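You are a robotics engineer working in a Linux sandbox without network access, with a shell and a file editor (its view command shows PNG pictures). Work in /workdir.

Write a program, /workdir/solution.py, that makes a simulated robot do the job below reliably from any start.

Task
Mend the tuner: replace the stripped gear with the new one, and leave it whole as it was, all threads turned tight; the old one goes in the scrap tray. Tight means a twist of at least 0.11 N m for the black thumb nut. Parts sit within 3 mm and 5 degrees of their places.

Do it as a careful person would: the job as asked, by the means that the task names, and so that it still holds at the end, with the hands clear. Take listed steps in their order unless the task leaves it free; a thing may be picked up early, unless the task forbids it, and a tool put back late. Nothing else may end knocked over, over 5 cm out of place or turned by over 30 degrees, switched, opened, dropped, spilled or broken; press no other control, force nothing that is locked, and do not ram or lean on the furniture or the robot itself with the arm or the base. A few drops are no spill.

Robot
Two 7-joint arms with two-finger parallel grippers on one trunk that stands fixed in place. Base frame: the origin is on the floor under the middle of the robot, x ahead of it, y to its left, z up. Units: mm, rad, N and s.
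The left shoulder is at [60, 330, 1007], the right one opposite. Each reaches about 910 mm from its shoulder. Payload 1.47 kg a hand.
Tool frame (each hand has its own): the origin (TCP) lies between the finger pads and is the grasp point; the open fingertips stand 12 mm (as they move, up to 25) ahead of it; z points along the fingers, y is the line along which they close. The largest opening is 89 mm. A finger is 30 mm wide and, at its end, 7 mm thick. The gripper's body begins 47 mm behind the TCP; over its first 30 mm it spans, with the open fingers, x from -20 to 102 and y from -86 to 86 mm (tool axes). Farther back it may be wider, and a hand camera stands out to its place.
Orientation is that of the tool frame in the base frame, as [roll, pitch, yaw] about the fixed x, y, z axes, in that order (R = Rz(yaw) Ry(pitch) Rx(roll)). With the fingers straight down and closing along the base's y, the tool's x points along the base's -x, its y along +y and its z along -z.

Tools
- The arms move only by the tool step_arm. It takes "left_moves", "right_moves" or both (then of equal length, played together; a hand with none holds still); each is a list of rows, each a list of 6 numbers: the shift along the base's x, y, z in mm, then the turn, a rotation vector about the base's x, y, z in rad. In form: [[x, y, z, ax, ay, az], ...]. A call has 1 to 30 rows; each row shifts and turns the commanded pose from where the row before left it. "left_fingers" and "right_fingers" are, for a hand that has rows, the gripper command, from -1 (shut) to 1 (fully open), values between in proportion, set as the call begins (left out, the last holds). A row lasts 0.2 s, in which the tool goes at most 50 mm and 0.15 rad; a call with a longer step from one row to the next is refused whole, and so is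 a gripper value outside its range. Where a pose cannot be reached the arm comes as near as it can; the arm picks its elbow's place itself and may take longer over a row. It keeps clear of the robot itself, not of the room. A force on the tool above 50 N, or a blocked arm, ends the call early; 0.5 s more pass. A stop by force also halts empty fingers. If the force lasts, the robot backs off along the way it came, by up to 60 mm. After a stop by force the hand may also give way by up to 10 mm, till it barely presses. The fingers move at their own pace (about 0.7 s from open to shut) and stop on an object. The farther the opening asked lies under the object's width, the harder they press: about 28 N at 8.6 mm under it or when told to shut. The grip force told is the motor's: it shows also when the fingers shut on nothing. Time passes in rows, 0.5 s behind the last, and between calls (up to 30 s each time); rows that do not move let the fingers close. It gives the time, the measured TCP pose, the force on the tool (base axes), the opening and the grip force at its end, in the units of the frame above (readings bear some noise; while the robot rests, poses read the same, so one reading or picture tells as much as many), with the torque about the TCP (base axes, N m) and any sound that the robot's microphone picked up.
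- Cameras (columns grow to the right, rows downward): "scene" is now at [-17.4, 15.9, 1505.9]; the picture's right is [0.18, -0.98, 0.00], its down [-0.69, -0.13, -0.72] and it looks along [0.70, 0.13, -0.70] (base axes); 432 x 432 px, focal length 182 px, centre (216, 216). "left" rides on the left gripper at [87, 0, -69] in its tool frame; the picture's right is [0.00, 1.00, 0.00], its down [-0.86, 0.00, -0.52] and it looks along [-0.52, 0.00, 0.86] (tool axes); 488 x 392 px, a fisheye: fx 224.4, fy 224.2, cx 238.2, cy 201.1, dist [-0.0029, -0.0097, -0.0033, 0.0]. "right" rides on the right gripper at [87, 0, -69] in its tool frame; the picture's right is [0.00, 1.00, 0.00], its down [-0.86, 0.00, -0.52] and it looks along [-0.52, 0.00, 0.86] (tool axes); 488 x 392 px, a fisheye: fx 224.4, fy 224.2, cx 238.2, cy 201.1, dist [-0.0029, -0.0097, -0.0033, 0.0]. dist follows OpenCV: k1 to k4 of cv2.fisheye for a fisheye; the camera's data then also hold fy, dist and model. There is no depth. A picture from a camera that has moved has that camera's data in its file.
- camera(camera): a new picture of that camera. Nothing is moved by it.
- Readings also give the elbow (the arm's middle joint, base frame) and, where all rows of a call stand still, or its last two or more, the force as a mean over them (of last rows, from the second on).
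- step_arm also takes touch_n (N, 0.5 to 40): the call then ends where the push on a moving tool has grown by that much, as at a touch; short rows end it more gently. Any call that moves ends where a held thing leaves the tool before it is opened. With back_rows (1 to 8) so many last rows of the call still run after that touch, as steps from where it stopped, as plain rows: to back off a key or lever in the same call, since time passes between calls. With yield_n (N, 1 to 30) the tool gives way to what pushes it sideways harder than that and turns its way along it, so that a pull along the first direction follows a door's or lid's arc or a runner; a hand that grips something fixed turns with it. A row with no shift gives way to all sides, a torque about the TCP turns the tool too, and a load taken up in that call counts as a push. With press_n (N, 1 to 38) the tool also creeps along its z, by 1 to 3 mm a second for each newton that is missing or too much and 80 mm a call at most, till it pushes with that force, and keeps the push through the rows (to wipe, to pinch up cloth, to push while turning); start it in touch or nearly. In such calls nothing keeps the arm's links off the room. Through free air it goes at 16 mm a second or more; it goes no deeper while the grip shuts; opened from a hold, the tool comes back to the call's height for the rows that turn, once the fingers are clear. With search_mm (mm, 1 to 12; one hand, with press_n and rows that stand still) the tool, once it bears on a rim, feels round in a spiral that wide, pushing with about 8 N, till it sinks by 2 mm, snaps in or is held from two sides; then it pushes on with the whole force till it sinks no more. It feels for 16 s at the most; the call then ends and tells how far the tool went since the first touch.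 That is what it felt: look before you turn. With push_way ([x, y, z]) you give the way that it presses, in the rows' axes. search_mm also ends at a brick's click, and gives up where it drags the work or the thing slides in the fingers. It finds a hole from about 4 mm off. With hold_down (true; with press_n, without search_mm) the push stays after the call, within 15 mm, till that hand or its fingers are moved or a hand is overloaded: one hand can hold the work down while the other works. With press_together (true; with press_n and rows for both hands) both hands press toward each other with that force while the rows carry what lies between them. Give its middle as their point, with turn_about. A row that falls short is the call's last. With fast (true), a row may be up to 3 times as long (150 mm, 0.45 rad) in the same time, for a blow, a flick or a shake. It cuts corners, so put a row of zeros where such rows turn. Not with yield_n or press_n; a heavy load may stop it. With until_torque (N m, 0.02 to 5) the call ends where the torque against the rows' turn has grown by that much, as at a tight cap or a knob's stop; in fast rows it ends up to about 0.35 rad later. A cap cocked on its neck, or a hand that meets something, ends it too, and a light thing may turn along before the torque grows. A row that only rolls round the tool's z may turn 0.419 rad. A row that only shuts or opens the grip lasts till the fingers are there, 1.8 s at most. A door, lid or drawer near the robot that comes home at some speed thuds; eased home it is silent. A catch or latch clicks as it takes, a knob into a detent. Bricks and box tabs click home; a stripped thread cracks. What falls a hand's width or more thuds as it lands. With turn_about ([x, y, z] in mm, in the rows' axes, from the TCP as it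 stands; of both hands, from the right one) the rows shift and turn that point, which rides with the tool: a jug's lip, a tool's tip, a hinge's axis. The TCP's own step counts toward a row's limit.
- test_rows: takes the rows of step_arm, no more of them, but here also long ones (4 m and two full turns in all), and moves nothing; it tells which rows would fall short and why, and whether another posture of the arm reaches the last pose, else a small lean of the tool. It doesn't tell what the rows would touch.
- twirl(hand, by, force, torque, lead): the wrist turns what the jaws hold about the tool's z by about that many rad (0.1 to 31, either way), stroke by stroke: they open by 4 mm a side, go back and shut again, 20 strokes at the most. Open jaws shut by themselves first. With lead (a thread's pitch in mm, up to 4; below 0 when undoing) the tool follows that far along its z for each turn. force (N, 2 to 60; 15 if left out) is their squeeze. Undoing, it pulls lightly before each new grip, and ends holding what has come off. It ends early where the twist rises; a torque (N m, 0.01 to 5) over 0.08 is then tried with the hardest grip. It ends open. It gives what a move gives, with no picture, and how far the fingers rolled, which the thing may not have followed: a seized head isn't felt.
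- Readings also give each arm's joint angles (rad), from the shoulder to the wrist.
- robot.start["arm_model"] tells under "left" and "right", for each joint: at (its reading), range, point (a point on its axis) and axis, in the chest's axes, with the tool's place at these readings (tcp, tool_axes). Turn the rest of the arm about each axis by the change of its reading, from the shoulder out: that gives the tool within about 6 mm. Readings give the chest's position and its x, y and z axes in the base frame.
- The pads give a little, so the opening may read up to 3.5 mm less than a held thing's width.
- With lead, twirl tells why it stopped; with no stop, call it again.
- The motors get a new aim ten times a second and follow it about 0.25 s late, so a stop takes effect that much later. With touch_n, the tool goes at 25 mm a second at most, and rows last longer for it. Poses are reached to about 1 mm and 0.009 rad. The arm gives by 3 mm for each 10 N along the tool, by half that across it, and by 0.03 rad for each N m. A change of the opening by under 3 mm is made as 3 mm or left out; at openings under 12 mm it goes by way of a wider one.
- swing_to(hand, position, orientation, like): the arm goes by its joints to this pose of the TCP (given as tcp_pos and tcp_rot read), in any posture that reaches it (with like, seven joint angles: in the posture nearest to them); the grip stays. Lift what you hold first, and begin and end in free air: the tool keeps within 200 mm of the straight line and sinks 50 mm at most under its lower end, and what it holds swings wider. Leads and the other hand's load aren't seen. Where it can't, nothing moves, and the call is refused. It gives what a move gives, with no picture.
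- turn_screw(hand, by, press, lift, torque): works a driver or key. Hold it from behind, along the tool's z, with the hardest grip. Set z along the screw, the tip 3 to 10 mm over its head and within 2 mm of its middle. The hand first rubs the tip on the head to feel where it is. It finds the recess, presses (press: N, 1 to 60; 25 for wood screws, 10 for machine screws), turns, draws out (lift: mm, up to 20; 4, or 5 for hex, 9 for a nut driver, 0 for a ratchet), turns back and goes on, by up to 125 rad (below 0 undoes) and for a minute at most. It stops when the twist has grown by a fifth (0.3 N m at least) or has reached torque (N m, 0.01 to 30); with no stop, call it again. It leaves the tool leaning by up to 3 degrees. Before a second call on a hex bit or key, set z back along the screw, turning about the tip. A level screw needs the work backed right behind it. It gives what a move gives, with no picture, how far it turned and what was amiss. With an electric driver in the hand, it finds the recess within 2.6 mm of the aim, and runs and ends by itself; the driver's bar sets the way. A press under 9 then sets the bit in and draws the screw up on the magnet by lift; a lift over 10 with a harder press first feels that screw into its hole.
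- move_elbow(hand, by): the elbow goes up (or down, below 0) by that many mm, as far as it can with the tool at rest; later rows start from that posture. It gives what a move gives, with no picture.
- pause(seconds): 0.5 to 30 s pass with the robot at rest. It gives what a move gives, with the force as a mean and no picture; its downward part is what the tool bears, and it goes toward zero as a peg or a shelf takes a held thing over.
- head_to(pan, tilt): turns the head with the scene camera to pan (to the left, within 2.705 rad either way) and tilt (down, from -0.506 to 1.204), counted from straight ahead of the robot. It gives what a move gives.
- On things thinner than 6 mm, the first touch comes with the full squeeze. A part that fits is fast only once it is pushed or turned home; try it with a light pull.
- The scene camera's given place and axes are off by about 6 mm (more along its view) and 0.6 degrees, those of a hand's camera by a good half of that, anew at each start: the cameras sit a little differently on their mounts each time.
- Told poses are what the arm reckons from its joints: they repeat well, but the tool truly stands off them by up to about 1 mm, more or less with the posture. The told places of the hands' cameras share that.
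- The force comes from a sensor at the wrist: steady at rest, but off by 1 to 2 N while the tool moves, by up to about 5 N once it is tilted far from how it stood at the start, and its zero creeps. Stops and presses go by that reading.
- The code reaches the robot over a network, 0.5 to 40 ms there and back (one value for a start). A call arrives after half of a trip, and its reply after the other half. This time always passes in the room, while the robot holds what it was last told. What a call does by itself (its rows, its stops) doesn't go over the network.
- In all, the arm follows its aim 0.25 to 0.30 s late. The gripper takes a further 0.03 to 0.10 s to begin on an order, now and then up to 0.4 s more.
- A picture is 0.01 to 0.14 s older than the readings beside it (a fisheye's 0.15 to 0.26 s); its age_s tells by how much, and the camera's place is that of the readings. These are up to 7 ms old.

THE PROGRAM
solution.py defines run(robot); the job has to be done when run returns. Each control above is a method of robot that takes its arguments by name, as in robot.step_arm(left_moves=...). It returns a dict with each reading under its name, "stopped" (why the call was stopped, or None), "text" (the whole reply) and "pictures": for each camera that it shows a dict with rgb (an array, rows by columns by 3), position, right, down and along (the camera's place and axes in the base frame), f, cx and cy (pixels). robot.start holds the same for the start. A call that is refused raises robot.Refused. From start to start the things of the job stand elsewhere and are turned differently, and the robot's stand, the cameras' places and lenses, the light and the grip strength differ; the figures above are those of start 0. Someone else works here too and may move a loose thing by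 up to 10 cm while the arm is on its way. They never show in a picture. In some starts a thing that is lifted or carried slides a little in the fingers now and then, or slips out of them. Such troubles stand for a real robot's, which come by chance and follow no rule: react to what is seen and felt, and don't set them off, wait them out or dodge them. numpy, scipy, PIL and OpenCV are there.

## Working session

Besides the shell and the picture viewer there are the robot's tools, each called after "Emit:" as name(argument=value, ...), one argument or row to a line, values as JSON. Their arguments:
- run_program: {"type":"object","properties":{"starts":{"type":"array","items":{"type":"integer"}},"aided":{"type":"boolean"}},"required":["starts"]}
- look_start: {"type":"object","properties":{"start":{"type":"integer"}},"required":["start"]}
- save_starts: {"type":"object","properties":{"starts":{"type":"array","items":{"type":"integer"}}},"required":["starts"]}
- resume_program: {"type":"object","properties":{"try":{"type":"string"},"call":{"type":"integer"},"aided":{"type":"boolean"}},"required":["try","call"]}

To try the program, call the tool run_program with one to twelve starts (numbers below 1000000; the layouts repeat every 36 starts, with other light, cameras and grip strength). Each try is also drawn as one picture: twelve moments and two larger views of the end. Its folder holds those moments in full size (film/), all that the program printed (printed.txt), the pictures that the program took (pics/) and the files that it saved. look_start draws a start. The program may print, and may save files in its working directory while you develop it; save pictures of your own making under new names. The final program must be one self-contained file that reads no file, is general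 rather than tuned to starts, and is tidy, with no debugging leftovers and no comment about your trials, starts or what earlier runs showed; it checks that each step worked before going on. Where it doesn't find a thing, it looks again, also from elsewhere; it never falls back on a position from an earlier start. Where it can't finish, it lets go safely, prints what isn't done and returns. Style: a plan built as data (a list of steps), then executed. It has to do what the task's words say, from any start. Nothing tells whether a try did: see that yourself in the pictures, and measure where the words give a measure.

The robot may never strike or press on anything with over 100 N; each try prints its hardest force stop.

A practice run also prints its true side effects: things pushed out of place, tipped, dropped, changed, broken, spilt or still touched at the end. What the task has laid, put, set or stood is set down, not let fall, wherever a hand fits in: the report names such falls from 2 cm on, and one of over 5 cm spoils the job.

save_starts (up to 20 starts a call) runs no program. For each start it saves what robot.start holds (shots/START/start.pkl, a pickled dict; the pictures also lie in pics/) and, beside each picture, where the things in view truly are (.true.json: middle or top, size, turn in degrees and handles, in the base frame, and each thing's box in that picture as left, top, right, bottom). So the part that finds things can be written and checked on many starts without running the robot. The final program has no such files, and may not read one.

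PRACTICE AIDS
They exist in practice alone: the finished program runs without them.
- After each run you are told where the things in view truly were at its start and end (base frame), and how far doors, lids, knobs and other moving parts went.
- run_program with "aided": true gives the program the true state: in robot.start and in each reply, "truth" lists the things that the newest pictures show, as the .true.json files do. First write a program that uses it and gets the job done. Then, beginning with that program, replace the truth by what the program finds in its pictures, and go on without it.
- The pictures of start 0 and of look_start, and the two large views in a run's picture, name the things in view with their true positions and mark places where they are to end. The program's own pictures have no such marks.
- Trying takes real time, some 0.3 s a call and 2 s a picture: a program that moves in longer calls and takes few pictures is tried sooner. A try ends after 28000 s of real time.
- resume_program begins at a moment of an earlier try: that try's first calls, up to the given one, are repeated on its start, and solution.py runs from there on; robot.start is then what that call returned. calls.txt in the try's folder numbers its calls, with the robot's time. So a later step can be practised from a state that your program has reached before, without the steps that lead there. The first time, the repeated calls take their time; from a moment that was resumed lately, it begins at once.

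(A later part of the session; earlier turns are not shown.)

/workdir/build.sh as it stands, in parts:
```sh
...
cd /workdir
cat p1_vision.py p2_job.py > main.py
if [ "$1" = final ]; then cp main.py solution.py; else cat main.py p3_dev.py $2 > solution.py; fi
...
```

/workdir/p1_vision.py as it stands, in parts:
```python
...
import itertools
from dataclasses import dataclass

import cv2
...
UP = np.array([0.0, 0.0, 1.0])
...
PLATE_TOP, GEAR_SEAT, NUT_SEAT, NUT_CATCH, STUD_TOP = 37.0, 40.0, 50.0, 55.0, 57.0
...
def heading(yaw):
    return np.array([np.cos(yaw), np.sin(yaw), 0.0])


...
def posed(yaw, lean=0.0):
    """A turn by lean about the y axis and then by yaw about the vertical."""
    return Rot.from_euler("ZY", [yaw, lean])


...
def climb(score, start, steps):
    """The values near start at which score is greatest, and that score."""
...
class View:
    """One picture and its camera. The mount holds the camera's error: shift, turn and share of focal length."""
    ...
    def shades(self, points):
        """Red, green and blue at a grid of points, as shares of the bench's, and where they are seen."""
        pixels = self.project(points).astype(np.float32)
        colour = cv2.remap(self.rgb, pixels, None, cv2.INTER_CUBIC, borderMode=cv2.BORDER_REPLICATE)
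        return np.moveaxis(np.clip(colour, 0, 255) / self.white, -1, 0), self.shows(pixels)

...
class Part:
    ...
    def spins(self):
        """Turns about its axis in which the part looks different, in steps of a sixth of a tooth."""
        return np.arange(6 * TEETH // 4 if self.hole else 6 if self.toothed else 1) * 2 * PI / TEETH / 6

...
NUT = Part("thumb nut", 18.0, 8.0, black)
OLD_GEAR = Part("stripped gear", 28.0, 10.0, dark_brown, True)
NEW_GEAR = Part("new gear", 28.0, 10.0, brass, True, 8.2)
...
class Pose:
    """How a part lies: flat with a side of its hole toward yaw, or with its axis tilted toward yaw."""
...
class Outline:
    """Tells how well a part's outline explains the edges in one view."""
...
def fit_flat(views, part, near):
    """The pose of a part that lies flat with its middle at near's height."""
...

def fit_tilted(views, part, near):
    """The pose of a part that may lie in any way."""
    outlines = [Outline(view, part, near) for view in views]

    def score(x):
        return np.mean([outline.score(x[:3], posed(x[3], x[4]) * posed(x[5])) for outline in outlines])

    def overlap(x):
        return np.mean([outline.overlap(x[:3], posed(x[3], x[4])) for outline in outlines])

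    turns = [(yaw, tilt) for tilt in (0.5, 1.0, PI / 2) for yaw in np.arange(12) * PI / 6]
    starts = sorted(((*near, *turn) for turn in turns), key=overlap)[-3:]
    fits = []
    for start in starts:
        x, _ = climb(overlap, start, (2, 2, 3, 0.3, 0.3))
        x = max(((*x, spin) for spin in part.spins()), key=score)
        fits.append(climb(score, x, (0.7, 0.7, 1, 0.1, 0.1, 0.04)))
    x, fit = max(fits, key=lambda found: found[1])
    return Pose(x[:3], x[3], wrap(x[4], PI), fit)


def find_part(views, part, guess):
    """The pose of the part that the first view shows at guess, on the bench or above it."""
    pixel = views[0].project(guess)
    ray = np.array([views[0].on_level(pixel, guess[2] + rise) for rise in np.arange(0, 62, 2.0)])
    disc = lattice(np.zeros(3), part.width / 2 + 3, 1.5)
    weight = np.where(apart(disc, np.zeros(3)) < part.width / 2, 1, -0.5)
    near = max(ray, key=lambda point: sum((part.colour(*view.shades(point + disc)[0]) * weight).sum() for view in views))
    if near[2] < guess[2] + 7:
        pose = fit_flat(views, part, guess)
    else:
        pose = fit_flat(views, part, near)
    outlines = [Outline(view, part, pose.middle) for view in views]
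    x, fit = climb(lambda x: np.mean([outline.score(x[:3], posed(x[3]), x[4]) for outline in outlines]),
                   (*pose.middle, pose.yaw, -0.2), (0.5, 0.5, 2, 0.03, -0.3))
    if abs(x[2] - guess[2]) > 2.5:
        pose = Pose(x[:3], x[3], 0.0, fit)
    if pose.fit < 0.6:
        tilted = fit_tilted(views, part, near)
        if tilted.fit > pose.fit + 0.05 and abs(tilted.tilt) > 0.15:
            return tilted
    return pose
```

Emit:
run_program(
  starts=[3,16,7,10,17,31],
  aided=true,
)

```text
start 3: the program ran to its end; ended at 405 s after 245 calls; force stops 0; side effects: none; picture: runs/021_start3/film.png
truly, at the start (base frame, mm): new gear middle [474.0, -31.0, 865.0], turned 83.0 degrees; black thumb nut middle [566.0, 99.0, 914.0], turned -135.0 degrees; stripped gear middle [566.0, 99.0, 905.0], turned -135.0 degrees; scrap tray inside top [684.0, 192.0, 864.0], turned -129.0 degrees; drill feed lever middle [670.0, -232.0, 1306.0], turned to -0.0 degrees (shut 0.0, open 100.0); drill chuck middle [721.0, -170.0, 1137.0], turned to 0.0 degrees (shut 0.0, open 360.0); maple chip middle [530.0, -191.0, 864.0], turned -158.0 degrees; open gear tuner middle [541.0, 111.0, 893.0], turned -135.0 degrees
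truly, at the end (base frame, mm): new gear middle [566.0, 98.0, 905.0], turned 43.0 degrees; black thumb nut middle [566.0, 99.0, 914.0], turned -15.0 degrees; scrap tray inside top [684.0, 192.0, 864.0], turned -129.0 degrees; open gear tuner middle [542.0, 111.0, 893.0], turned -136.0 degrees; maple chip middle [530.0, -191.0, 864.0], turned -158.0 degrees; scrap tray middle [684.0, 192.0, 871.0], turned -129.0 degrees; drill feed lever middle [670.0, -232.0, 1306.0], turned to -0.0 degrees (shut 0.0, open 100.0)
truly, parts that move: drill feed lever turns from 0 (shut) to 100 (open) degrees: -0 at the start, -0 to -0 on the way, -0 at the end; drill chuck turns from 0 (shut) to 360 (open) degrees: 0 at the start, 0 to 0 on the way, 0 at the end; drill quill slides from 0 (shut) to 60 (open) mm: -0 at the start, -0 to -0 on the way, -0 at the end; drill switch turns from -12 (shut) to 12 (open) degrees: -12 at the start, -12 to -12 on the way, -12 at the end; beige wood slides from 0 (shut) to 15 (open) mm: 0 at the start, 0 to 0 on the way, 0 at the end; beige wood slides from 0 (shut) to 4 (open) mm: 0 at the start, 0 to 0 on the way, 0 at the end
seat the new gear: the new gear has moved
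The tuner is mended.
t=405 real=458

start 16: the program ran to its end; ended at 368 s after 218 calls; force stops 0; side effects: none; picture: runs/021_start16/film.png
truly, at the start (base frame, mm): new gear middle [543.0, -271.0, 865.0], turned 20.0 degrees; black thumb nut middle [601.0, -78.0, 914.0], turned -135.0 degrees; stripped gear middle [601.0, -78.0, 905.0], turned -135.0 degrees; scrap tray inside top [674.0, 52.0, 864.0], turned -123.0 degrees; open gear tuner middle [577.0, -66.0, 893.0], turned -135.0 degrees; drill switch middle [717.0, -307.0, 1249.0], turned to -12.0 degrees (shut -12.0, open 12.0); scrap tray middle [674.0, 52.0, 871.0], turned -123.0 degrees; drill quill middle [757.0, -346.0, 1210.0], slid to -0.0 (shut 0.0, open 60.0)
truly, at the end (base frame, mm): new gear middle [601.0, -78.0, 905.0], turned -46.0 degrees; black thumb nut middle [601.0, -78.0, 914.0], turned 11.0 degrees; stripped gear middle [674.0, 52.0, 869.0], turned -148.0 degrees; scrap tray inside top [674.0, 52.0, 864.0], turned -123.0 degrees; open gear tuner middle [577.0, -66.0, 893.0], turned -136.0 degrees; maple chip middle [566.0, -368.0, 864.0], turned -158.0 degrees; drill switch middle [717.0, -307.0, 1249.0], turned to -12.0 degrees (shut -12.0, open 12.0); drill chuck middle [757.0, -346.0, 1137.0], turned to 0.0 degrees (shut 0.0, open 360.0)
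truly, parts that move: drill switch turns from -12 (shut) to 12 (open) degrees: -12 at the start, -12 to -12 on the way, -12 at the end; drill quill slides from 0 (shut) to 60 (open) mm: -0 at the start, -0 to -0 on the way, -0 at the end; drill chuck turns from 0 (shut) to 360 (open) degrees: 0 at the start, 0 to 0 on the way, 0 at the end; drill feed lever turns from 0 (shut) to 100 (open) degrees: -0 at the start, -0 to -0 on the way, -0 at the end; beige wood slides from 0 (shut) to 15 (open) mm: 0 at the start, 0 to 0 on the way, 0 at the end
The tuner is mended.
t=368 real=392

start 7: the program ran to its end; ended at 398 s after 235 calls; force stops 0; side effects: none; picture: runs/021_start7/film.png
truly, at the start (base frame, mm): new gear middle [501.0, -57.0, 865.0], turned -103.0 degrees; black thumb nut middle [636.0, 28.0, 914.0], turned -135.0 degrees; stripped gear middle [636.0, 28.0, 905.0], turned -135.0 degrees; scrap tray inside top [734.0, 160.0, 864.0], turned -156.0 degrees; open gear tuner middle [612.0, 40.0, 893.0], turned -135.0 degrees; maple chip middle [601.0, -262.0, 864.0], turned -158.0 degrees
truly, at the end (base frame, mm): new gear middle [637.0, 28.0, 905.0], turned -137.0 degrees; black thumb nut middle [637.0, 28.0, 914.0], turned -17.0 degrees; stripped gear middle [734.0, 159.0, 869.0], turned 166.0 degrees; scrap tray inside top [734.0, 160.0, 864.0], turned -156.0 degrees; open gear tuner middle [613.0, 41.0, 893.0], turned -136.0 degrees; maple chip middle [601.0, -262.0, 864.0], turned -158.0 degrees
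truly, parts that move: drill feed lever turns from 0 (shut) to 100 (open) degrees: -0 at the start, -0 to -0 on the way, -0 at the end; drill switch turns from -12 (shut) to 12 (open) degrees: -12 at the start, -12 to -12 on the way, -12 at the end; drill chuck turns from 0 (shut) to 360 (open) degrees: 0 at the start, 0 to 0 on the way, 0 at the end; drill quill slides from 0 (shut) to 60 (open) mm: -0 at the start, -0 to -0 on the way, -0 at the end; beige wood slides from 0 (shut) to 15 (open) mm: 0 at the start, 0 to 0 on the way, 0 at the end; beige wood slides from 0 (shut) to 4 (open) mm: 0 at the start, 0 to 0 on the way, 0 at the end
seat the new gear: the new gear has moved
The tuner is mended.
t=398 real=433

start 10: the program ran to its end; ended at 400 s after 230 calls; force stops 0; side effects: none; picture: runs/021_start10/film.png
truly, at the start (base frame, mm): new gear middle [527.0, 27.0, 865.0], turned 173.0 degrees; black thumb nut middle [636.0, 28.0, 914.0], turned -135.0 degrees; stripped gear middle [636.0, 28.0, 905.0], turned -135.0 degrees; scrap tray inside top [739.0, 152.0, 864.0], turned -116.0 degrees; open gear tuner middle [612.0, 40.0, 893.0], turned -135.0 degrees; drill feed lever middle [740.0, -303.0, 1306.0], turned to -0.0 degrees (shut 0.0, open 100.0); maple chip middle [601.0, -262.0, 864.0], turned -158.0 degrees; drill chuck middle [792.0, -240.0, 1137.0], turned to 0.0 degrees (shut 0.0, open 360.0)
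truly, at the end (base frame, mm): new gear middle [636.0, 29.0, 905.0], turned -136.0 degrees; black thumb nut middle [636.0, 29.0, 914.0], turned 0.0 degrees; stripped gear middle [739.0, 152.0, 869.0], turned 158.0 degrees; scrap tray inside top [739.0, 152.0, 864.0], turned -116.0 degrees; open gear tuner middle [612.0, 41.0, 893.0], turned -136.0 degrees; maple chip middle [601.0, -262.0, 864.0], turned -158.0 degrees
truly, parts that move: drill feed lever turns from 0 (shut) to 100 (open) degrees: -0 at the start, -0 to -0 on the way, -0 at the end; drill chuck turns from 0 (shut) to 360 (open) degrees: 0 at the start, 0 to 0 on the way, 0 at the end; drill switch turns from -12 (shut) to 12 (open) degrees: -12 at the start, -12 to -12 on the way, -12 at the end; drill quill slides from 0 (shut) to 60 (open) mm: -0 at the start, -0 to -0 on the way, -0 at the end; beige wood slides from 0 (shut) to 15 (open) mm: 0 at the start, 0 to 0 on the way, 0 at the end; beige wood slides from 0 (shut) to 4 (open) mm: 0 at the start, 0 to 0 on the way, 0 at the end
seat the new gear: the part slipped out of the fingers
The tuner is mended.
t=400 real=431

start 17: the program ran to its end; ended at 407 s after 237 calls; force stops 0; side effects: none; picture: runs/021_start17/film.png
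truly, at the start (base frame, mm): new gear middle [467.0, 26.0, 865.0], turned 80.0 degrees; black thumb nut middle [636.0, 28.0, 914.0], turned -135.0 degrees; stripped gear middle [636.0, 28.0, 905.0], turned -135.0 degrees; scrap tray inside top [748.0, 130.0, 864.0], turned -107.0 degrees; open gear tuner middle [612.0, 40.0, 893.0], turned -135.0 degrees; drill feed lever middle [740.0, -303.0, 1306.0], turned to -0.0 degrees (shut 0.0, open 100.0); drill quill middle [792.0, -240.0, 1210.0], slid to -0.0 (shut 0.0, open 60.0); drill chuck middle [792.0, -240.0, 1137.0], turned to 0.0 degrees (shut 0.0, open 360.0); maple chip middle [601.0, -262.0, 864.0], turned -158.0 degrees
truly, at the end (base frame, mm): new gear middle [637.0, 28.0, 905.0], turned 46.0 degrees; black thumb nut middle [604.0, 105.0, 864.0], turned -2.0 degrees; stripped gear middle [741.0, 133.0, 869.0], turned 164.0 degrees; scrap tray inside top [748.0, 130.0, 864.0], turned -107.0 degrees; open gear tuner middle [612.0, 40.0, 893.0], turned -135.0 degrees; maple chip middle [601.0, -262.0, 864.0], turned -158.0 degrees
truly, parts that move: drill feed lever turns from 0 (shut) to 100 (open) degrees: -0 at the start, -0 to -0 on the way, -0 at the end; drill quill slides from 0 (shut) to 60 (open) mm: -0 at the start, -0 to -0 on the way, -0 at the end; drill chuck turns from 0 (shut) to 360 (open) degrees: 0 at the start, 0 to 0 on the way, 0 at the end; drill switch turns from -12 (shut) to 12 (open) degrees: -12 at the start, -12 to -12 on the way, -12 at the end; beige wood slides from 0 (shut) to 15 (open) mm: 0 at the start, 0 to 0 on the way, 0 at the end; beige wood slides from 0 (shut) to 4 (open) mm: 0 at the start, 0 to 0 on the way, 0 at the end
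seat the new gear: the new gear is not on its seat
seat the new gear: the new gear is not on its seat
seat the new gear: the hand did not get where it was sent
seat the new gear: the hand did not get where it was sent
seat the new gear: the hand did not get where it was sent
seat the new gear: the hand did not get where it was sent
seat the new gear: the hand did not get where it was sent
Not done: seat the new gear; screw the thumb nut on tight; take the hands away
t=407 real=417

start 31: the program ran to its end; ended at 411 s after 235 calls; force stops 0; side effects: none; picture: runs/021_start31/film.png
truly, at the start (base frame, mm): new gear middle [752.0, 35.0, 865.0], turned 53.0 degrees; black thumb nut middle [636.0, 28.0, 914.0], turned -135.0 degrees; stripped gear middle [636.0, 28.0, 905.0], turned -135.0 degrees; scrap tray inside top [712.0, 152.0, 864.0], turned -138.0 degrees; open gear tuner middle [612.0, 40.0, 893.0], turned -135.0 degrees; drill switch middle [752.0, -201.0, 1249.0], turned to -12.0 degrees (shut -12.0, open 12.0); maple chip middle [601.0, -262.0, 864.0], turned -158.0 degrees; drill feed lever middle [740.0, -303.0, 1306.0], turned to -0.0 degrees (shut 0.0, open 100.0)
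truly, at the end (base frame, mm): new gear middle [636.0, 29.0, 905.0], turned 43.0 degrees; black thumb nut middle [636.0, 29.0, 914.0], turned -14.0 degrees; stripped gear middle [711.0, 152.0, 869.0], turned 158.0 degrees; scrap tray inside top [712.0, 152.0, 864.0], turned -138.0 degrees; open gear tuner middle [612.0, 41.0, 893.0], turned -136.0 degrees; maple chip middle [601.0, -262.0, 864.0], turned -158.0 degrees
truly, parts that move: drill switch turns from -12 (shut) to 12 (open) degrees: -12 at the start, -12 to -12 on the way, -12 at the end; drill feed lever turns from 0 (shut) to 100 (open) degrees: -0 at the start, -0 to -0 on the way, -0 at the end; drill chuck turns from 0 (shut) to 360 (open) degrees: 0 at the start, 0 to 0 on the way, 0 at the end; drill quill slides from 0 (shut) to 60 (open) mm: -0 at the start, -0 to -0 on the way, -0 at the end; beige wood slides from 0 (shut) to 15 (open) mm: 0 at the start, 0 to 0 on the way, 0 at the end; beige wood slides from 0 (shut) to 4 (open) mm: 0 at the start, 0 to 0 on the way, 0 at the end
The tuner is mended.
t=410 real=454
```

```bash
cd /workdir && cat > dig.py <<'E'
import sys,re
def digest(run, start="==== seat the new", end=None):
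    on=False; tw=[]
    for l in open(run+'/log.txt'):
        l=l.rstrip()
        if start in l: on=True
        if not on: continue
        if end and end in l: break
        m=re.search(r'twist (\S+) undone (\S+) -> (\S+)',l)
        if m: tw.append((m.group(2),m.group(3)[1:4])); continue
        if tw: print('   twists from',tw[0][0],' '.join(t[1] for t in tw)); tw=[]
        if any(k in l for k in ('part_guesses','grip_nut','get the hand clear','tray_is_at','nut_lifts_free ','find_tray ->','wind_up','free_spot')): continue
        if 'fit_flat (v' in l and l.split('fit_flat')[1].split(')')[0].count('v')==2: continue
        if re.search(r'v\d+ ',l) and '_look2' in l and 'HELD' not in l and '{' not in l: continue
        l=re.sub(r'stopped in row \d+ \(\w+ hand\): ','',l); l=re.sub(r'changed by as much as was asked; the commanded pose now[^(]*','',l)
        l=l.replace('/_look2','').replace('Pose[','').replace('tilt 0.00 ',''); l=re.sub(r' +',' ',l); l=re.sub(r'(\.\d)\d',r'\1',l) if 'fit' not in l and 'seen' not in l and 'STOP' not in l and 'match' not in l else l
        if 'fit_flat' in l or 'find_part' in l: l=re.sub(r' \[[^\]]*\] ->',' ->',l)
        print(l[:220])
if __name__=='__main__': digest(*sys.argv[1:])
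E
python dig.py runs/021_start17 | head -60; python dig.py runs/021_start3
```

```text
 217.2 #125 ==== seat the new gear
 223.4 find_part (v22, v23) new gear -> [466.99 26.5 865.4 ] yaw 79.6 fit 0.63]
 223.4 choose_grip new gear [466.99 26.5 865.4 ] yaw 79.6 fit 0.63] (v22, v23) -> (2.65, 0.00, -9.00, False)
 230.6 fit_flat (v24) new gear -> [466.56 25.97 865.4 ] yaw 80.2 fit 0.75]
 244.5 #139 STOP the force on the tool ([576.9, -41.0, 886.1], [0.2, 0.2, 0.3], [-0.02, 0.03, -0.02])
 249.0 #143 v25 look_down_at tcp [498.2 -67.3 947.7] yaw 3.0 open 88.7 {new: ([569, -37, 865], 80, 0)}
 250.6 find_part (v25, v26) new gear -> [568.72 -36.37 865.4 ] yaw 80.1 fit 0.59]
 250.6 choose_grip new gear [568.72 -36.37 865.4 ] yaw 80.1 fit 0.59] (v25, v26) -> (4.54, 0.00, -4.50, True)
 258.6 fit_flat (v27) new gear -> [569.02 -36.12 865.4 ] yaw 79.5 fit 0.80]
 262.4 #151 v28 take tcp [569.2 -31.7 886. ] yaw 4.5 open 27.5 HELD [-5.3 -0.3 21.0] tilt 0 twist -0.2 {new: ([568, -37, 865], 80, 0)}
 262.4 fit_flat (v28) new gear -> [567.87 -36.04 865.4 ] yaw 79.3 fit 0.59]
 262.4 seen_in_hand v28 20.61 -> ([-4.46 -0.65 20.61], -0.02)
 267.0 #154 v29 measure_tuner tcp [579.1 -29.9 948.3] yaw 3.9 open 27.5 HELD [-5.0 -0.5 21.3 ] tilt 1 twist 0.0 {new: ([575, -33, 927], 45, 1)}
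 267.0 match_plate -> ([634.76 27.44 860.4 ], -2.35, 0.35)
 267.0 fit_flat (v29) new gear -> [575.44 -32.61 927.7 ] yaw 44.3 fit 0.54]
 267.0 seen_in_hand v29 20.61 -> ([-4.51 -0.56 20.61], -0.01)
 269.3 #156 v30 lower_onto_stud tcp [638.4 30.5 948.9] yaw 3.9 open 27.5 HELD [-4.8 0.0 20.9 ] tilt 0 twist 0.1 {new: ([635, 27, 928], 46, 0)}
 269.3 fit_flat (v30) new gear -> [635.13 27.91 928.29] yaw 44.1 fit 0.50]
 269.3 seen_in_hand v30 20.61 -> ([-4.13 -0.52 20.61], -0.03)
 275.9 #158 STOP the force on the tool ([638.6, 31.3, 933.6], [1.3, 0.6, 0.4], [-0.02, 0.0, -0.02])
 275.9 lower_onto_stud 38.0 3 -> 47.5
 283.3 #159 STOP it sank and bears again, or is held from two sides; the commanded pose is now t ([640.3, 30.8, 925.7], [-1.1, 1.0, 1.2], [-0.02, 0.08, -0.03])
 283.3 #159 TEXT the left tool went since the first touch: [1.1, -0.3, -0.5]
 283.3 feel_for_hole 6 3 -> 39.7
 287.2 #163 v31 measure_tuner tcp [578.6 -28.9 948. ] yaw 3.9 open 39.3 {new: ([637, 28, 905], 45, 0), tuner: ([612, 40, 893], -135, 0)}
 287.2 match_plate -> ([635.96 27.31 860.4 ], -2.36, 0.35)
 288.9 fit_flat (v31) new gear -> [636.48 27.39 905.4 ] yaw 43.6 fit 0.20]
 288.9 fit_flat (v32) new gear -> [636.28 27.63 905.4 ] yaw 43.7 fit 0.55]
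 288.9 TROUBLE the new gear is not on its seat @ check_new_gear_seated
 291.1 #166 ==== seat the new gear
 293.9 find_part (v33, v34) new gear -> [636.18 27.45 904.76] yaw 43.7 fit 0.46]
 293.9 choose_grip new gear [636.18 27.45 904.76] yaw 43.7 fit 0.46] (v33, v34) -> (3.90, 0.00, -4.50, True)
 299.7 fit_flat (v35) new gear -> [636.28 27.31 904.76] yaw 62.0 fit 0.54]
 303.4 #176 v36 take tcp [639.5 30.3 925.5] yaw 3.9 open 27.5 HELD [-3.3 -0.0 20.5] tilt 0 twist 1.7
 303.4 fit_flat (v36) new gear -> [636.19 27.6 904.76] yaw 44.0 fit 0.35]
 303.4 seen_in_hand v36 20.75 -> ([-4.22 -0.31 20.75], 0.01)
 307.0 #179 v37 measure_tuner tcp [579.6 -28.6 948.1] yaw 3.9 open 27.5 HELD [-3.6 -0.1 20.0] tilt 0 twist 1.2 {new: ([577, -31, 928], 46, 0)}
 307.0 match_plate -> ([635.47 26.8 860.4 ], -2.36, 0.34)
 307.0 fit_flat (v37) new gear -> [575.68 -31.88 927.33] yaw 45.6 fit 0.55]
 307.0 seen_in_hand v37 20.75 -> ([-5.19 -0.42 20.75], 0.01)
 309.3 #181 v38 lower_onto_stud tcp [639.3 30.4 948.2] yaw 3.9 open 27.5 HELD [-3.3 0.0 20.2 ] tilt 0 twist 1.7 {new: ([637, 28, 928], 46, 0)}
 309.3 fit_flat (v38) new gear -> [636.19 27.84 927.45] yaw 44.5 fit 0.47]
 309.3 seen_in_hand v38 20.75 -> ([-4.01 -0.43 20.75], 0.00)
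 318.9 lower_onto_stud 38.0 3 -> None
 322.8 #188 v39 measure_tuner tcp [578.5 -29.7 948.2] yaw 3.9 open 39.3 {new: ([637, 28, 905], 46, 0)}
 322.8 match_plate -> ([635.74 27.07 860.4 ], -2.36, 0.34)
 324.5 fit_flat (v39) new gear -> [636.5 27.47 905.4 ] yaw 44.9 fit 0.27]
 324.5 fit_flat (v40) new gear -> [636.14 27.37 905.4 ] yaw 26.5 fit 0.52]
 324.5 TROUBLE the new gear is not on its seat @ check_new_gear_seated
 326.6 #191 ==== seat the new gear
 329.6 find_part (v42, v41) new gear -> [636.12 27.64 904.15] yaw 44.5 fit 0.38]
 339.0 TROUBLE the hand did not get where it was sent @ fit_new_gear/fetch/pick_up/find/looks_around/look_down_at/travel/go
 339.7 #199 ==== seat the new gear
 342.9 find_part (v44, v45) new gear -> [636.06 27.39 904.57] yaw 44.8 fit 0.44]
 342.9 find_part (v45, v44) new gear -> [634.94 26.25 905.1 ] yaw 36.3 fit 0.26]
 352.3 find_part (v47, v46) new gear -> [629.31 38.92 865.4 ] yaw 63.0 fit 0.14]
 360.5 TROUBLE the hand did not get where it was sent @ fit_new_gear/fetch/pick_up/find/looks_around/look_down_at/travel/go
 361.3 #211 ==== seat the new gear
 364.6 find_part (v49, v50) new gear -> [635.72 27.1 905.24] yaw 38.7 fit 0.30]
 375.1 TROUBLE the hand did not get where it was sent @ fit_new_gear/fetch/pick_up/find/looks_around/look_down_at/travel/go
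 227.5 #140 ==== seat the new gear
 233.3 find_part (v22, v23) new gear -> [473.62 -31.26 865.4 ] yaw 82.9 fit 0.64]
 233.3 choose_grip new gear [473.62 -31.26 865.4 ] yaw 82.9 fit 0.64] (v22, v23) -> (4.59, 0.00, -4.50, True)
 241.6 #147 v24 take tcp [474.7 -26.2 908.4] yaw 4.5 open 42.2 {new: ([398, 14, 865], 82, 0)}
 241.6 fit_flat (v24) new gear -> [471.61 -31.25 865.4 ] yaw 6.0 fit 0.23]
 241.6 TROUBLE the new gear has moved @ fit_new_gear/fetch/pick_up/take
 244.6 #149 ==== seat the new gear
 255.9 find_part (v27, v28) new gear -> [397.41 14.79 865.4 ] yaw 83.0 fit 0.65]
 255.9 choose_grip new gear [397.41 14.79 865.4 ] yaw 83.0 fit 0.65] (v27, v28) -> (4.59, 0.00, -4.50, True)
 266.3 fit_flat (v29) new gear -> [397.68 14.94 865.4 ] yaw 81.6 fit 0.75]
 269.7 #164 v30 take tcp [398.1 19.8 885.7] yaw 4.5 open 27.5 HELD [-4.8 0.4 20.6] tilt 0 twist -0.9 {new: ([398, 15, 865], 82, 0)}
 269.7 fit_flat (v30) new gear -> [397.34 15.26 865.4 ] yaw 81.4 fit 0.59]
 269.7 seen_in_hand v30 20.29 -> ([-4.64 -0.21 20.29], -0.03)
 274.4 #167 v31 measure_tuner tcp [508.7 41.4 948.5] yaw 3.9 open 27.5 HELD [-4.9 -0.2 20.5] tilt 1 twist -1.4 {new: ([505, 38, 928], 44, 1)}
 274.4 match_plate -> ([564.3 98.37 860.4 ], -2.35, 0.35)
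 274.4 fit_flat (v31) new gear -> [505.28 38.08 928.22] yaw 44.1 fit 0.56]
 274.4 seen_in_hand v31 20.29 -> ([-4.72 -0.07 20.29], -0.02)
 276.6 #169 v32 lower_onto_stud tcp [567.4 101.7 948.4] yaw 3.9 open 27.5 HELD [-5.1 0.0 21.3] tilt 0 twist -0.7 {new: ([564, 98, 927], 46, 0)}
 276.6 fit_flat (v32) new gear -> [564.19 98.37 928.09] yaw 44.7 fit 0.54]
 276.6 seen_in_hand v32 20.29 -> ([-4.71 -0.04 20.29], -0.03)
 283.1 #171 STOP the force on the tool ([568.5, 102.0, 933.7], [0.9, 0.8, 0.5], [0.04, -0.01, -0.01])
 283.1 lower_onto_stud 38.0 3 -> 48.0
 286.2 #172 STOP it sank and bears again, or is held from two sides; the commanded pose is now t ([568.9, 102.1, 925.7], [0.1, 1.1, 1.3], [0.01, 0.0, -0.01])
 286.2 #172 TEXT the left tool went since the first touch: [0.3, 0.1, -7.6]
 286.2 feel_for_hole 6 3 -> 40.0
 290.0 #176 v33 measure_tuner tcp [508.4 41.2 948.6] yaw 3.9 open 39.0 {new: ([565, 98, 905], 46, 0), tuner: ([541, 110, 893], -135, 0)}
 290.0 match_plate -> ([564.57 97.49 860.4 ], -2.36, 0.37)
 291.5 fit_flat (v33) new gear -> [564.87 97.82 905.4 ] yaw 27.6 fit 0.37]
 291.5 fit_flat (v34) new gear -> [565.23 98.28 905.4 ] yaw 62.8 fit 0.53]
 291.5 #178 ==== screw the thumb nut on tight
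 295.7 find_part (v35, v36) thumb nut -> [619.06 42.11 864.4 ] yaw 1.0 fit 0.89]
 295.7 choose_grip thumb nut [619.06 42.11 864.4 ] yaw 1.0 fit 0.89] (v35, v36) -> (3.79, 0.00, 0.00, True)
 298.7 fit_flat (v37) thumb nut -> [619.24 41.86 864.4 ] yaw -0.4 fit 0.89]
 301.9 #188 v38 take tcp [619.5 41.7 885.7] yaw 3.7 open 17.9 HELD [ 0.5 0.1 21.7 ] tilt 0 twist 25.0
 301.9 fit_flat (v38) thumb nut -> [619.64 41.8 864.4 ] yaw 1.2 fit 0.70]
 301.9 seen_in_hand v38 21.30 -> ([ 0.17 0.04 21.3 ], 0.00)
 305.4 #191 v39 measure_tuner tcp [507.6 41.6 947.7] yaw 3.9 open 17.9 HELD [ 0.5 -0.0 21.7 ] tilt 0 twist 25.1 {nut: ([508, 42, 926], -20, 0)}
 305.4 match_plate -> ([565.1 97.29 860.4 ], -2.36, 0.39)
 305.4 fit_flat (v39) thumb nut -> [507.98 41.53 926.4 ] yaw -2.9 fit 0.75]
 305.4 seen_in_hand v39 21.30 -> ([ 0.18 0.28 21.3 ], 0.00)
 306.9 #193 v40 lower_onto_stud tcp [565.1 97.8 948.9] yaw 3.9 open 17.9 HELD [ 0.1 -0.1 21.9 ] tilt 0 twist 24.8 {nut: ([565, 98, 927], -20, 0)}
 306.9 fit_flat (v40) thumb nut -> [564.99 97.99 927.6 ] yaw 0.5 fit 0.66]
 306.9 seen_in_hand v40 21.30 -> ([ 0.12 -0.13 21.3 ], -0.00)
 311.2 #195 STOP the force on the tool ([565.3, 97.4, 939.7], [-0.3, 0.2, 0.2], [-0.01, -0.01, -0.01])
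 311.2 lower_onto_stud 52.0 2 -> 54.0
 392.4 #233 STOP the torque grew by the amount asked; the commanded pose is now the measured one ([565.3, 97.5, 934.9], [-0.3, 1.3, 0.2], [0.07, 0.03, -0.01])
   twists from 0.55 .03 .08 .10 .14 .14 .16
 401.3 #243 v41 measure_tuner tcp [509. 41.2 948.1] yaw 3.9 open 30.1 {new: ([566, 98, 905], 43, 0), nut: ([566, 99, 914], -15, 0), tuner: ([542, 111, 893], -136, 0)}
 401.3 match_plate -> ([565.23 97.82 860.4 ], -2.38, 0.37)
 401.3 fit_flat (v41) thumb nut -> [565.6 98.19 914.4 ] yaw -2.6 fit 0.92]
 401.3 #243 ==== take the hands away
```

```bash
cd /workdir && python dig.py runs/021_start10 | grep -v "fit_flat\|match_plate" | cut -c1-170; python dig.py runs/021_start31 | grep -v "fit_flat\|match_plate"| cut -c1-170 | head -24;  for s in 7 16 31; do python dig.py runs/021_start$s | grep "twists\|lower_onto_stud [0-9]\|feel_for"; done; grep -B3 "TROUBLE the hand did" runs/021_start17/log.txt | head -5 | cut -c1-200
```

```text
 215.6 #125 ==== seat the new gear
 220.6 find_part (v22, v23) new gear -> [526.13 26.84 866.1 ] yaw 82.4 fit 0.64]
 220.6 choose_grip new gear [526.13 26.84 866.1 ] yaw 82.4 fit 0.64] (v22, v23) -> (3.01, 0.00, -4.50, True)
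 229.9 #135 v25 take tcp [530.8 26.3 886.7] yaw 3.0 open 27.5 HELD [-3.9 -0.1 21.6] tilt 0 twist 0.8
 229.9 seen_in_hand v25 20.59 -> ([-4.03 0.19 20.59], 0.01)
 234.8 #137 STOP the held thing left the tool; the commanded pose is now the measured one ([578.8, -30.4, 949.5], [-0.2, 0.1, 0.0], [-0.03, -0.01, -0.01])
 234.8 TROUBLE the part slipped out of the fingers @ fit_new_gear/lower_onto_stud/measure_tuner/travel/go/move/<genexpr>/step
 235.8 #138 ==== seat the new gear
 237.2 #140 v26 look_down_at tcp [499.7 -34.8 948.5] yaw 3.7 open 88.7 {new: ([575, -32, 865], -136, 0)}
 239.0 find_part (v26, v27) new gear -> [573.71 -32.06 866.1 ] yaw 44.0 fit 0.65]
 239.0 choose_grip new gear [573.71 -32.06 866.1 ] yaw 44.0 fit 0.65] (v26, v27) -> (3.91, 0.00, -4.50, True)
 246.9 #148 v29 take tcp [577.7 -29.1 886.6] yaw 3.9 open 27.5 HELD [-3.9 0.2 21.6 ] tilt 0 twist 0.1
 246.9 seen_in_hand v29 20.50 -> ([-4.4 0.22 20.5 ], -0.00)
 250.8 #151 v30 measure_tuner tcp [577.8 -30. 949.3] yaw 3.9 open 27.5 HELD [-3.3 -0.4 21.3 ] tilt 0 twist 0.1 {new: ([575, -32, 928], -135, 0)}
 250.8 seen_in_hand v30 20.50 -> ([-4.36 -0.22 20.5 ], -0.01)
 253.0 #153 v31 lower_onto_stud tcp [637.7 29.9 949.2] yaw 3.9 open 27.5 HELD [-3.9 0.0 21.2] tilt 1 twist 0.6 {new: ([635, 27, 928], -134, 1)}
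 253.0 seen_in_hand v31 20.50 -> ([-4.12 0.11 20.5 ], -0.01)
 260.1 #155 STOP the force on the tool ([638.2, 30.8, 932.0], [0.9, 0.8, -0.3], [-0.05, 0.01, -0.01])
 260.1 lower_onto_stud 38.0 3 -> 45.4
 273.5 #156 STOP it sank and bears again, or is held from two sides; the commanded pose is now t ([639.0, 32.1, 926.1], [0.6, -0.1, 0.0], [-0.04, 0.0, 0.01])
 273.5 #156 TEXT the left tool went since the first touch: [0.8, 1.4, -0.5]
 273.5 feel_for_hole 6 3 -> 39.5
 277.4 #160 v32 measure_tuner tcp [577.6 -29.9 948.3] yaw 3.9 open 39.3 {new: ([636, 29, 905], -134, 0), tuner: ([612, 41, 893], -134, 0)}
 279.1 #162 ==== screw the thumb nut on tight
 283.4 find_part (v34, v35) thumb nut -> [603.32 104.19 865.1 ] yaw -1.3 fit 0.88]
 283.4 choose_grip thumb nut [603.32 104.19 865.1 ] yaw -1.3 fit 0.88] (v34, v35) -> (3.75, 0.00, 0.00, True)
 290.2 #172 v37 take tcp [603.6 104.4 886.8] yaw 3.7 open 17.7 HELD [ 0.6 -0.2 22.8 ] tilt 0 twist -39.5
 290.2 seen_in_hand v37 21.70 -> ([ 0.61 0.13 21.7 ], -0.00)
 294.1 #175 v38 measure_tuner tcp [579.6 -29.5 948.9] yaw 3.9 open 17.7 HELD [ 0.6 -0.0 22.9 ] tilt 0 twist -39.7 {nut: ([580, -29, 926], 6, 0)}
 294.1 seen_in_hand v38 21.70 -> ([ 0.57 -0.33 21.7 ], 0.00)
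 295.7 #177 v39 lower_onto_stud tcp [634.8 27.5 949.8] yaw 3.9 open 17.7 HELD [ 0.4 -0.2 22.8 ] tilt 0 twist -39.6 {nut: ([635, 28, 927], 6, 0)}
 295.7 seen_in_hand v39 21.70 -> ([ 0.56 -0.05 21.7 ], 0.00)
 299.3 #179 STOP the force on the tool ([634.6, 27.2, 942.2], [1.1, 0.0, -0.3], [-0.03, -0.01, 0.0])
 299.3 lower_onto_stud 52.0 2 -> 55.4
 384.6 #217 STOP the torque grew by the amount asked; the commanded pose is now the measured one ([636.1, 28.3, 936.7], [1.2, 0.7, -0.1], [-0.01, -0.05, -0.04])
   twists from 0.18 .01 .06 .09 .10 .10 .11 .16
 395.2 #228 v40 measure_tuner tcp [579.1 -28.9 949.6] yaw 3.9 open 29.9 {new: ([636, 29, 905], -136, 0), nut: ([636, 29, 914], 0, 0), tuner: ([612, 41, 893], -136, 0)}
 395.2 #228 ==== take the hands away
 215.0 #125 ==== seat the new gear
 220.0 find_part (v22, v23) new gear -> [752.19 35.7 865.3 ] yaw 54.1 fit 0.59]
 220.0 choose_grip new gear [752.19 35.7 865.3 ] yaw 54.1 fit 0.59] (v22, v23) -> (3.14, 0.30, -9.00, False)
 240.1 #139 STOP the force on the tool ([562.9, -48.1, 889.2], [0.5, 0.1, 0.7], [-0.01, 0.07, -0.03])
 246.4 #143 v25 look_down_at tcp [615.4 5.9 947.6] yaw 1.3 open 88.8 {new: ([560, -46, 865], 17, 0)}
 247.8 find_part (v25, v26) new gear -> [559.97 -45.94 865.3 ] yaw 16.7 fit 0.64]
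 247.8 choose_grip new gear [559.97 -45.94 865.3 ] yaw 16.7 fit 0.64] (v25, v26) -> (3.43, 0.00, -4.50, True)
 258.2 #151 v28 take tcp [563.9 -45.7 886. ] yaw 3.4 open 27.5 HELD [-2.8 -0.4 21. ] tilt 0 twist 0.5 {new: ([561, -46, 865], 17, 0)}
 258.2 seen_in_hand v28 20.70 -> ([-3.16 -0.63 20.71], -0.01)
 262.6 #154 v29 measure_tuner tcp [578.4 -29.5 948.6] yaw 3.9 open 27.5 HELD [-3.4 0. 21.6] tilt 0 twist 0.2 {new: ([576, -32, 927], 45, 0)}
 262.6 seen_in_hand v29 20.71 -> ([-2.85 -0.46 20.71], -0.00)
 264.8 #156 v30 lower_onto_stud tcp [637.2 29.3 947.5] yaw 3.9 open 27.5 HELD [-3.2 0.1 21.4] tilt 0 twist 0.8 {new: ([635, 27, 926], 46, 0)}
 264.8 seen_in_hand v30 20.71 -> ([-2.96 -0.44 20.71], -0.01)
 271.2 #158 STOP the force on the tool ([637.9, 30.4, 933.5], [0.4, 0.5, 1.1], [0.04, -0.07, -0.02])
 271.2 lower_onto_stud 38.0 3 -> 47.5
 274.3 #159 STOP it sank and bears again, or is held from two sides; the commanded pose is now t ([638.3, 30.2, 926.0], [1.2, 0.5, 0.6], [0.04, -0.01, -0.02])
 274.3 #159 TEXT the left tool went since the first touch: [0.2, -0.1, -7.4]
 274.3 feel_for_hole 6 3 -> 39.9
 278.2 #163 v31 measure_tuner tcp [578. -28.1 948.2] yaw 3.9 open 39.2 {new: ([636, 28, 905], 46, 0)}
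 279.9 #165 ==== screw the thumb nut on tight
 284.5 find_part (v33, v34) thumb nut -> [604.23 106.07 864.3 ] yaw -0.5 fit 0.91]
 284.5 choose_grip thumb nut [604.23 106.07 864.3 ] yaw -0.5 fit 0.91] (v33, v34) -> (4.08, 0.00, 0.00, True)
 290.9 #175 v36 take tcp [604.3 106.5 885.7] yaw 4.0 open 17.9 HELD [-0.6 -0.0 21.7 ] tilt 0 twist 30.7
 290.9 seen_in_hand v36 21.40 -> ([ 0.02 -0.71 21.4 ], -0.00)
 270.7 lower_onto_stud 38.0 3 -> 47.7
 273.6 feel_for_hole 6 3 -> 40.1
 298.8 lower_onto_stud 52.0 2 -> 54.9
   twists from 0.09 .06 .08 .10 .10 .12 .15 .13 .15 .16
 242.9 lower_onto_stud 38.0 3 -> 47.6
 246.2 feel_for_hole 6 3 -> 39.9
 271.1 lower_onto_stud 52.0 2 -> 54.9
   twists from 0.42 .01 .06 .09 .08 .10 .13 .15 .16
 271.2 lower_onto_stud 38.0 3 -> 47.5
 274.3 feel_for_hole 6 3 -> 39.9
 300.4 lower_onto_stud 52.0 2 -> 54.9
   twists from 0.08 .05 .07 .08 .08 .11 .13 .12 .14 .17
 329.6 part_guesses v42 new gear [635.89  27.14 865.4 ] -> ([622.39  30.14 865.4 ])
 336.0 #197 v43 look_down_at/_look2 tcp [ 578.4   57.6 1051.1] yaw 2.66 open 88.7  
 336.0 part_guesses v43 new gear [635.89  27.14 865.4 ] -> ()
 339.0 TROUBLE the hand did not get where it was sent @ fit_new_gear/fetch/pick_up/find/looks_around/look_down_at/travel/go
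--
```

```bash
cd /workdir && python - <<'E'
p=open('p1_vision.py').read()
p=p.replace("from dataclasses import dataclass\n","from dataclasses import dataclass, replace\n")
a=p.index("def fit_tilted")
p=p[:a]+'''def fit_level(views, part, starts):
    """The pose of a part that lies level at any height, from the best of these middles and spins."""
    outlines = [Outline(view, part, np.mean(starts, axis=0)[:3]) for view in views]

    def score(x):
        return np.mean([outline.score(x[:3], posed(x[3]), x[4]) for outline in outlines])

    x, fit = climb(score, max(((*start, -0.2) for start in starts), key=score), (0.5, 0.5, 2, 0.03, -0.3))
    return Pose(x[:3], x[3], 0.0, fit)


'''+p[a:]
p=p.replace('''    outlines = [Outline(view, part, pose.middle) for view in views]
    x, fit = climb(lambda x: np.mean([outline.score(x[:3], posed(x[3]), x[4]) for outline in outlines]),
                   (*pose.middle, pose.yaw, -0.2), (0.5, 0.5, 2, 0.03, -0.3))
    if abs(x[2] - guess[2]) > 2.5:
        pose = Pose(x[:3], x[3], 0.0, fit)
''','''    raised = fit_level(views, part, [(*pose.middle, pose.yaw)])
    if abs(raised.middle[2] - guess[2]) > 2.5:
        pose = raised
''')
p=p.rstrip()+'''


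def find_on_stud(views, part, stud, lowest):
    """The pose of the part if it is on the stud with its bottom at lowest or higher, else None."""
    part = replace(part, hole=0.0)
    pose = fit_level(views, part, [(*(stud + (bottom + part.height / 2) * UP), spin)
                                   for bottom in np.arange(lowest, STUD_TOP + 1, 1.5) for spin in part.spins()])
    ring = pose.middle + part.height / 2 * UP + (part.width / 2 - 3) * np.array([[heading(turn) for turn in range(44)]])
    coloured = part is NEW_GEAR or max(part.colour(*view.shades(ring)[0]).mean() for view in views) > 0.5
    return pose, coloured
'''
open('p1_vision.py','w').write(p)
E
cat > t_stud.py <<'E'
import glob,sys,time,pickle,re,numpy as np
from p1_vision import *
import p1_vision as P
def V(f):
    d=pickle.load(open(f,'rb')); return View(d['pic'],d['mount'],d['opening']),d
for run in sorted(glob.glob('runs/021*')):
    L=[(int(m.group(1)),m.group(2)) for m in re.finditer(r' v(\d+) (\w+)/_look2',open(run+'/log.txt').read())]
    for k,(n,w) in enumerate(L):
        if w=='measure_tuner' and k+1<len(L) and L[k+1][1] in('check_new_gear_seated','take'):
            (a,d),(b,_)=V(f'{run}/v{n:03d}.pkl'),V(f'{run}/v{n+1:03d}.pkl')
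            out=[]
            for part,low in((NUT,NUT_SEAT),(NEW_GEAR,GEAR_SEAT),(OLD_GEAR,GEAR_SEAT)):
                pose,_=find_on_stud([a,b],part,d['stud'],low)
                ring = pose.middle + part.height / 2 * UP + (part.width / 2 - 3) * np.array([[heading(turn) for turn in range(44)]])
                out.append(f"{part.name[:3]} {np.round(pose.middle-d['stud'],1)} {pose.fit:.2f} col {[round(float(part.colour(*v.shades(ring)[0]).mean()),2) for v in (a,b)]}")
            print(run[-7:],L[k+1][1][:5],' | '.join(out))
    n=[n for n,w in L if w=='measure_tuner']
    for n in (n[0],n[-1]):
        a,d=V(f'{run}/v{n:03d}.pkl'); pose=fit_flat([a],NUT,d['stud']+54*UP)
        ring = pose.middle + 4 * UP + 6 * np.array([[heading(turn) for turn in range(44)]])
        print('    nut', np.round(pose.middle-d['stud'],1), round(pose.fit,2), round(float(NUT.colour(*a.shades(ring)[0]).mean()),2), end='')
    print()
E
python t_stud.py
```

```text
start10 take thu [ 2.9  1.  57.9] 0.33 col [0.01, 0.65] | new [ 0.2 -0.  43.8] 0.59 col [0.02, 0.0] | str [ 0.2 -0.  43.8] 0.59 col [0.99, 0.9]
start10 check thu [-0.1  0.2 57. ] 0.28 col [0.0, 0.34] | new [-0.1  0.5 40.4] 0.39 col [0.17, 0.82] | str [-0.1  0.5 40.4] 0.39 col [0.0, 0.74]
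    nut [ 1.8 -1.5 54. ] 0.44 0.82    nut [ 0.8 -0.3 54. ] 0.91 0.79
start16 take thu [ 1.9  0.8 57.9] 0.37 col [0.0, 0.79] | new [-0.   0.2 43.7] 0.60 col [0.0, 0.0] | str [-0.   0.2 43.7] 0.60 col [0.82, 0.74]
start16 check thu [-2.3 -1.8 53.9] 0.32 col [0.0, 0.42] | new [ 0.4  0.4 44. ] 0.53 col [0.17, 0.95] | str [ 0.4  0.4 44. ] 0.53 col [0.0, 0.65]
    nut [ 2.2 -0.6 54. ] 0.46 0.56    nut [ 1.1  0.6 54. ] 0.92 0.57
start17 take thu [ 0.8 -0.3 57. ] 0.32 col [0.0, 0.58] | new [ 0.   0.2 43.6] 0.60 col [0.01, 0.0] | str [ 0.   0.2 43.6] 0.60 col [0.83, 0.97]
start17 check thu [-0.6  0.2 57.4] 0.21 col [0.0, 0.35] | new [-0.6  0.1 42.7] 0.30 col [0.0, 0.85] | str [-0.6  0.1 42.7] 0.30 col [0.0, 0.71]
start17 check thu [-1.9 -1.4 54.8] 0.25 col [0.0, 0.35] | new [ 0.7  0.6 45. ] 0.42 col [0.0, 0.82] | str [ 0.7  0.6 45. ] 0.42 col [0.0, 0.72]
    nut [ 1.3 -1.3 54. ] 0.51 0.08    nut [-2.9  3.9 54. ] 0.23 0.0
_start3 take thu [-3.  -3.3 52.1] 0.34 col [0.0, 0.64] | new [-0.1 -0.1 43.8] 0.58 col [0.04, 0.0] | str [-0.1 -0.1 43.8] 0.58 col [0.8, 0.83]
_start3 check thu [ 0.1  0.3 59.9] 0.22 col [0.0, 0.32] | new [ 0.5 -0.5 44.7] 0.59 col [0.19, 0.8] | str [ 0.5 -0.5 44.7] 0.59 col [0.0, 0.73]
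    nut [ 2.6 -1.4 54. ] 0.46 0.44    nut [ 0.5  0.9 54. ] 0.92 0.55
start31 take thu [ 1.5 -0.  61.3] 0.35 col [0.0, 0.44] | new [-0.4 -0.5 43.9] 0.58 col [0.01, 0.0] | str [-0.4 -0.5 43.9] 0.58 col [0.94, 0.97]
start31 check thu [-0.9 -1.4 56.4] 0.27 col [0.0, 0.34] | new [ 0.6  0.5 44.7] 0.57 col [0.06, 0.73] | str [ 0.6  0.5 44.7] 0.57 col [0.0, 0.64]
    nut [ 2.4 -0.8 54. ] 0.45 0.45    nut [ 0.4  0.7 54. ] 0.91 0.26
_start7 take thu [ 1.4 -0.9 56.3] 0.29 col [0.0, 0.88] | new [ 0.3  0.1 43.8] 0.56 col [0.01, 0.0] | str [ 0.3  0.1 43.8] 0.56 col [1.0, 0.72]
_start7 check thu [ 0.8  1.8 58.9] 0.26 col [0.0, 0.52] | new [ 0.6  0.1 44.6] 0.68 col [0.48, 0.82] | str [ 0.6  0.1 44.6] 0.68 col [0.0, 0.71]
    nut [ 1.9 -1.9 54. ] 0.41 1.0    nut [ 1.4  0.5 54. ] 0.88 0.98
```

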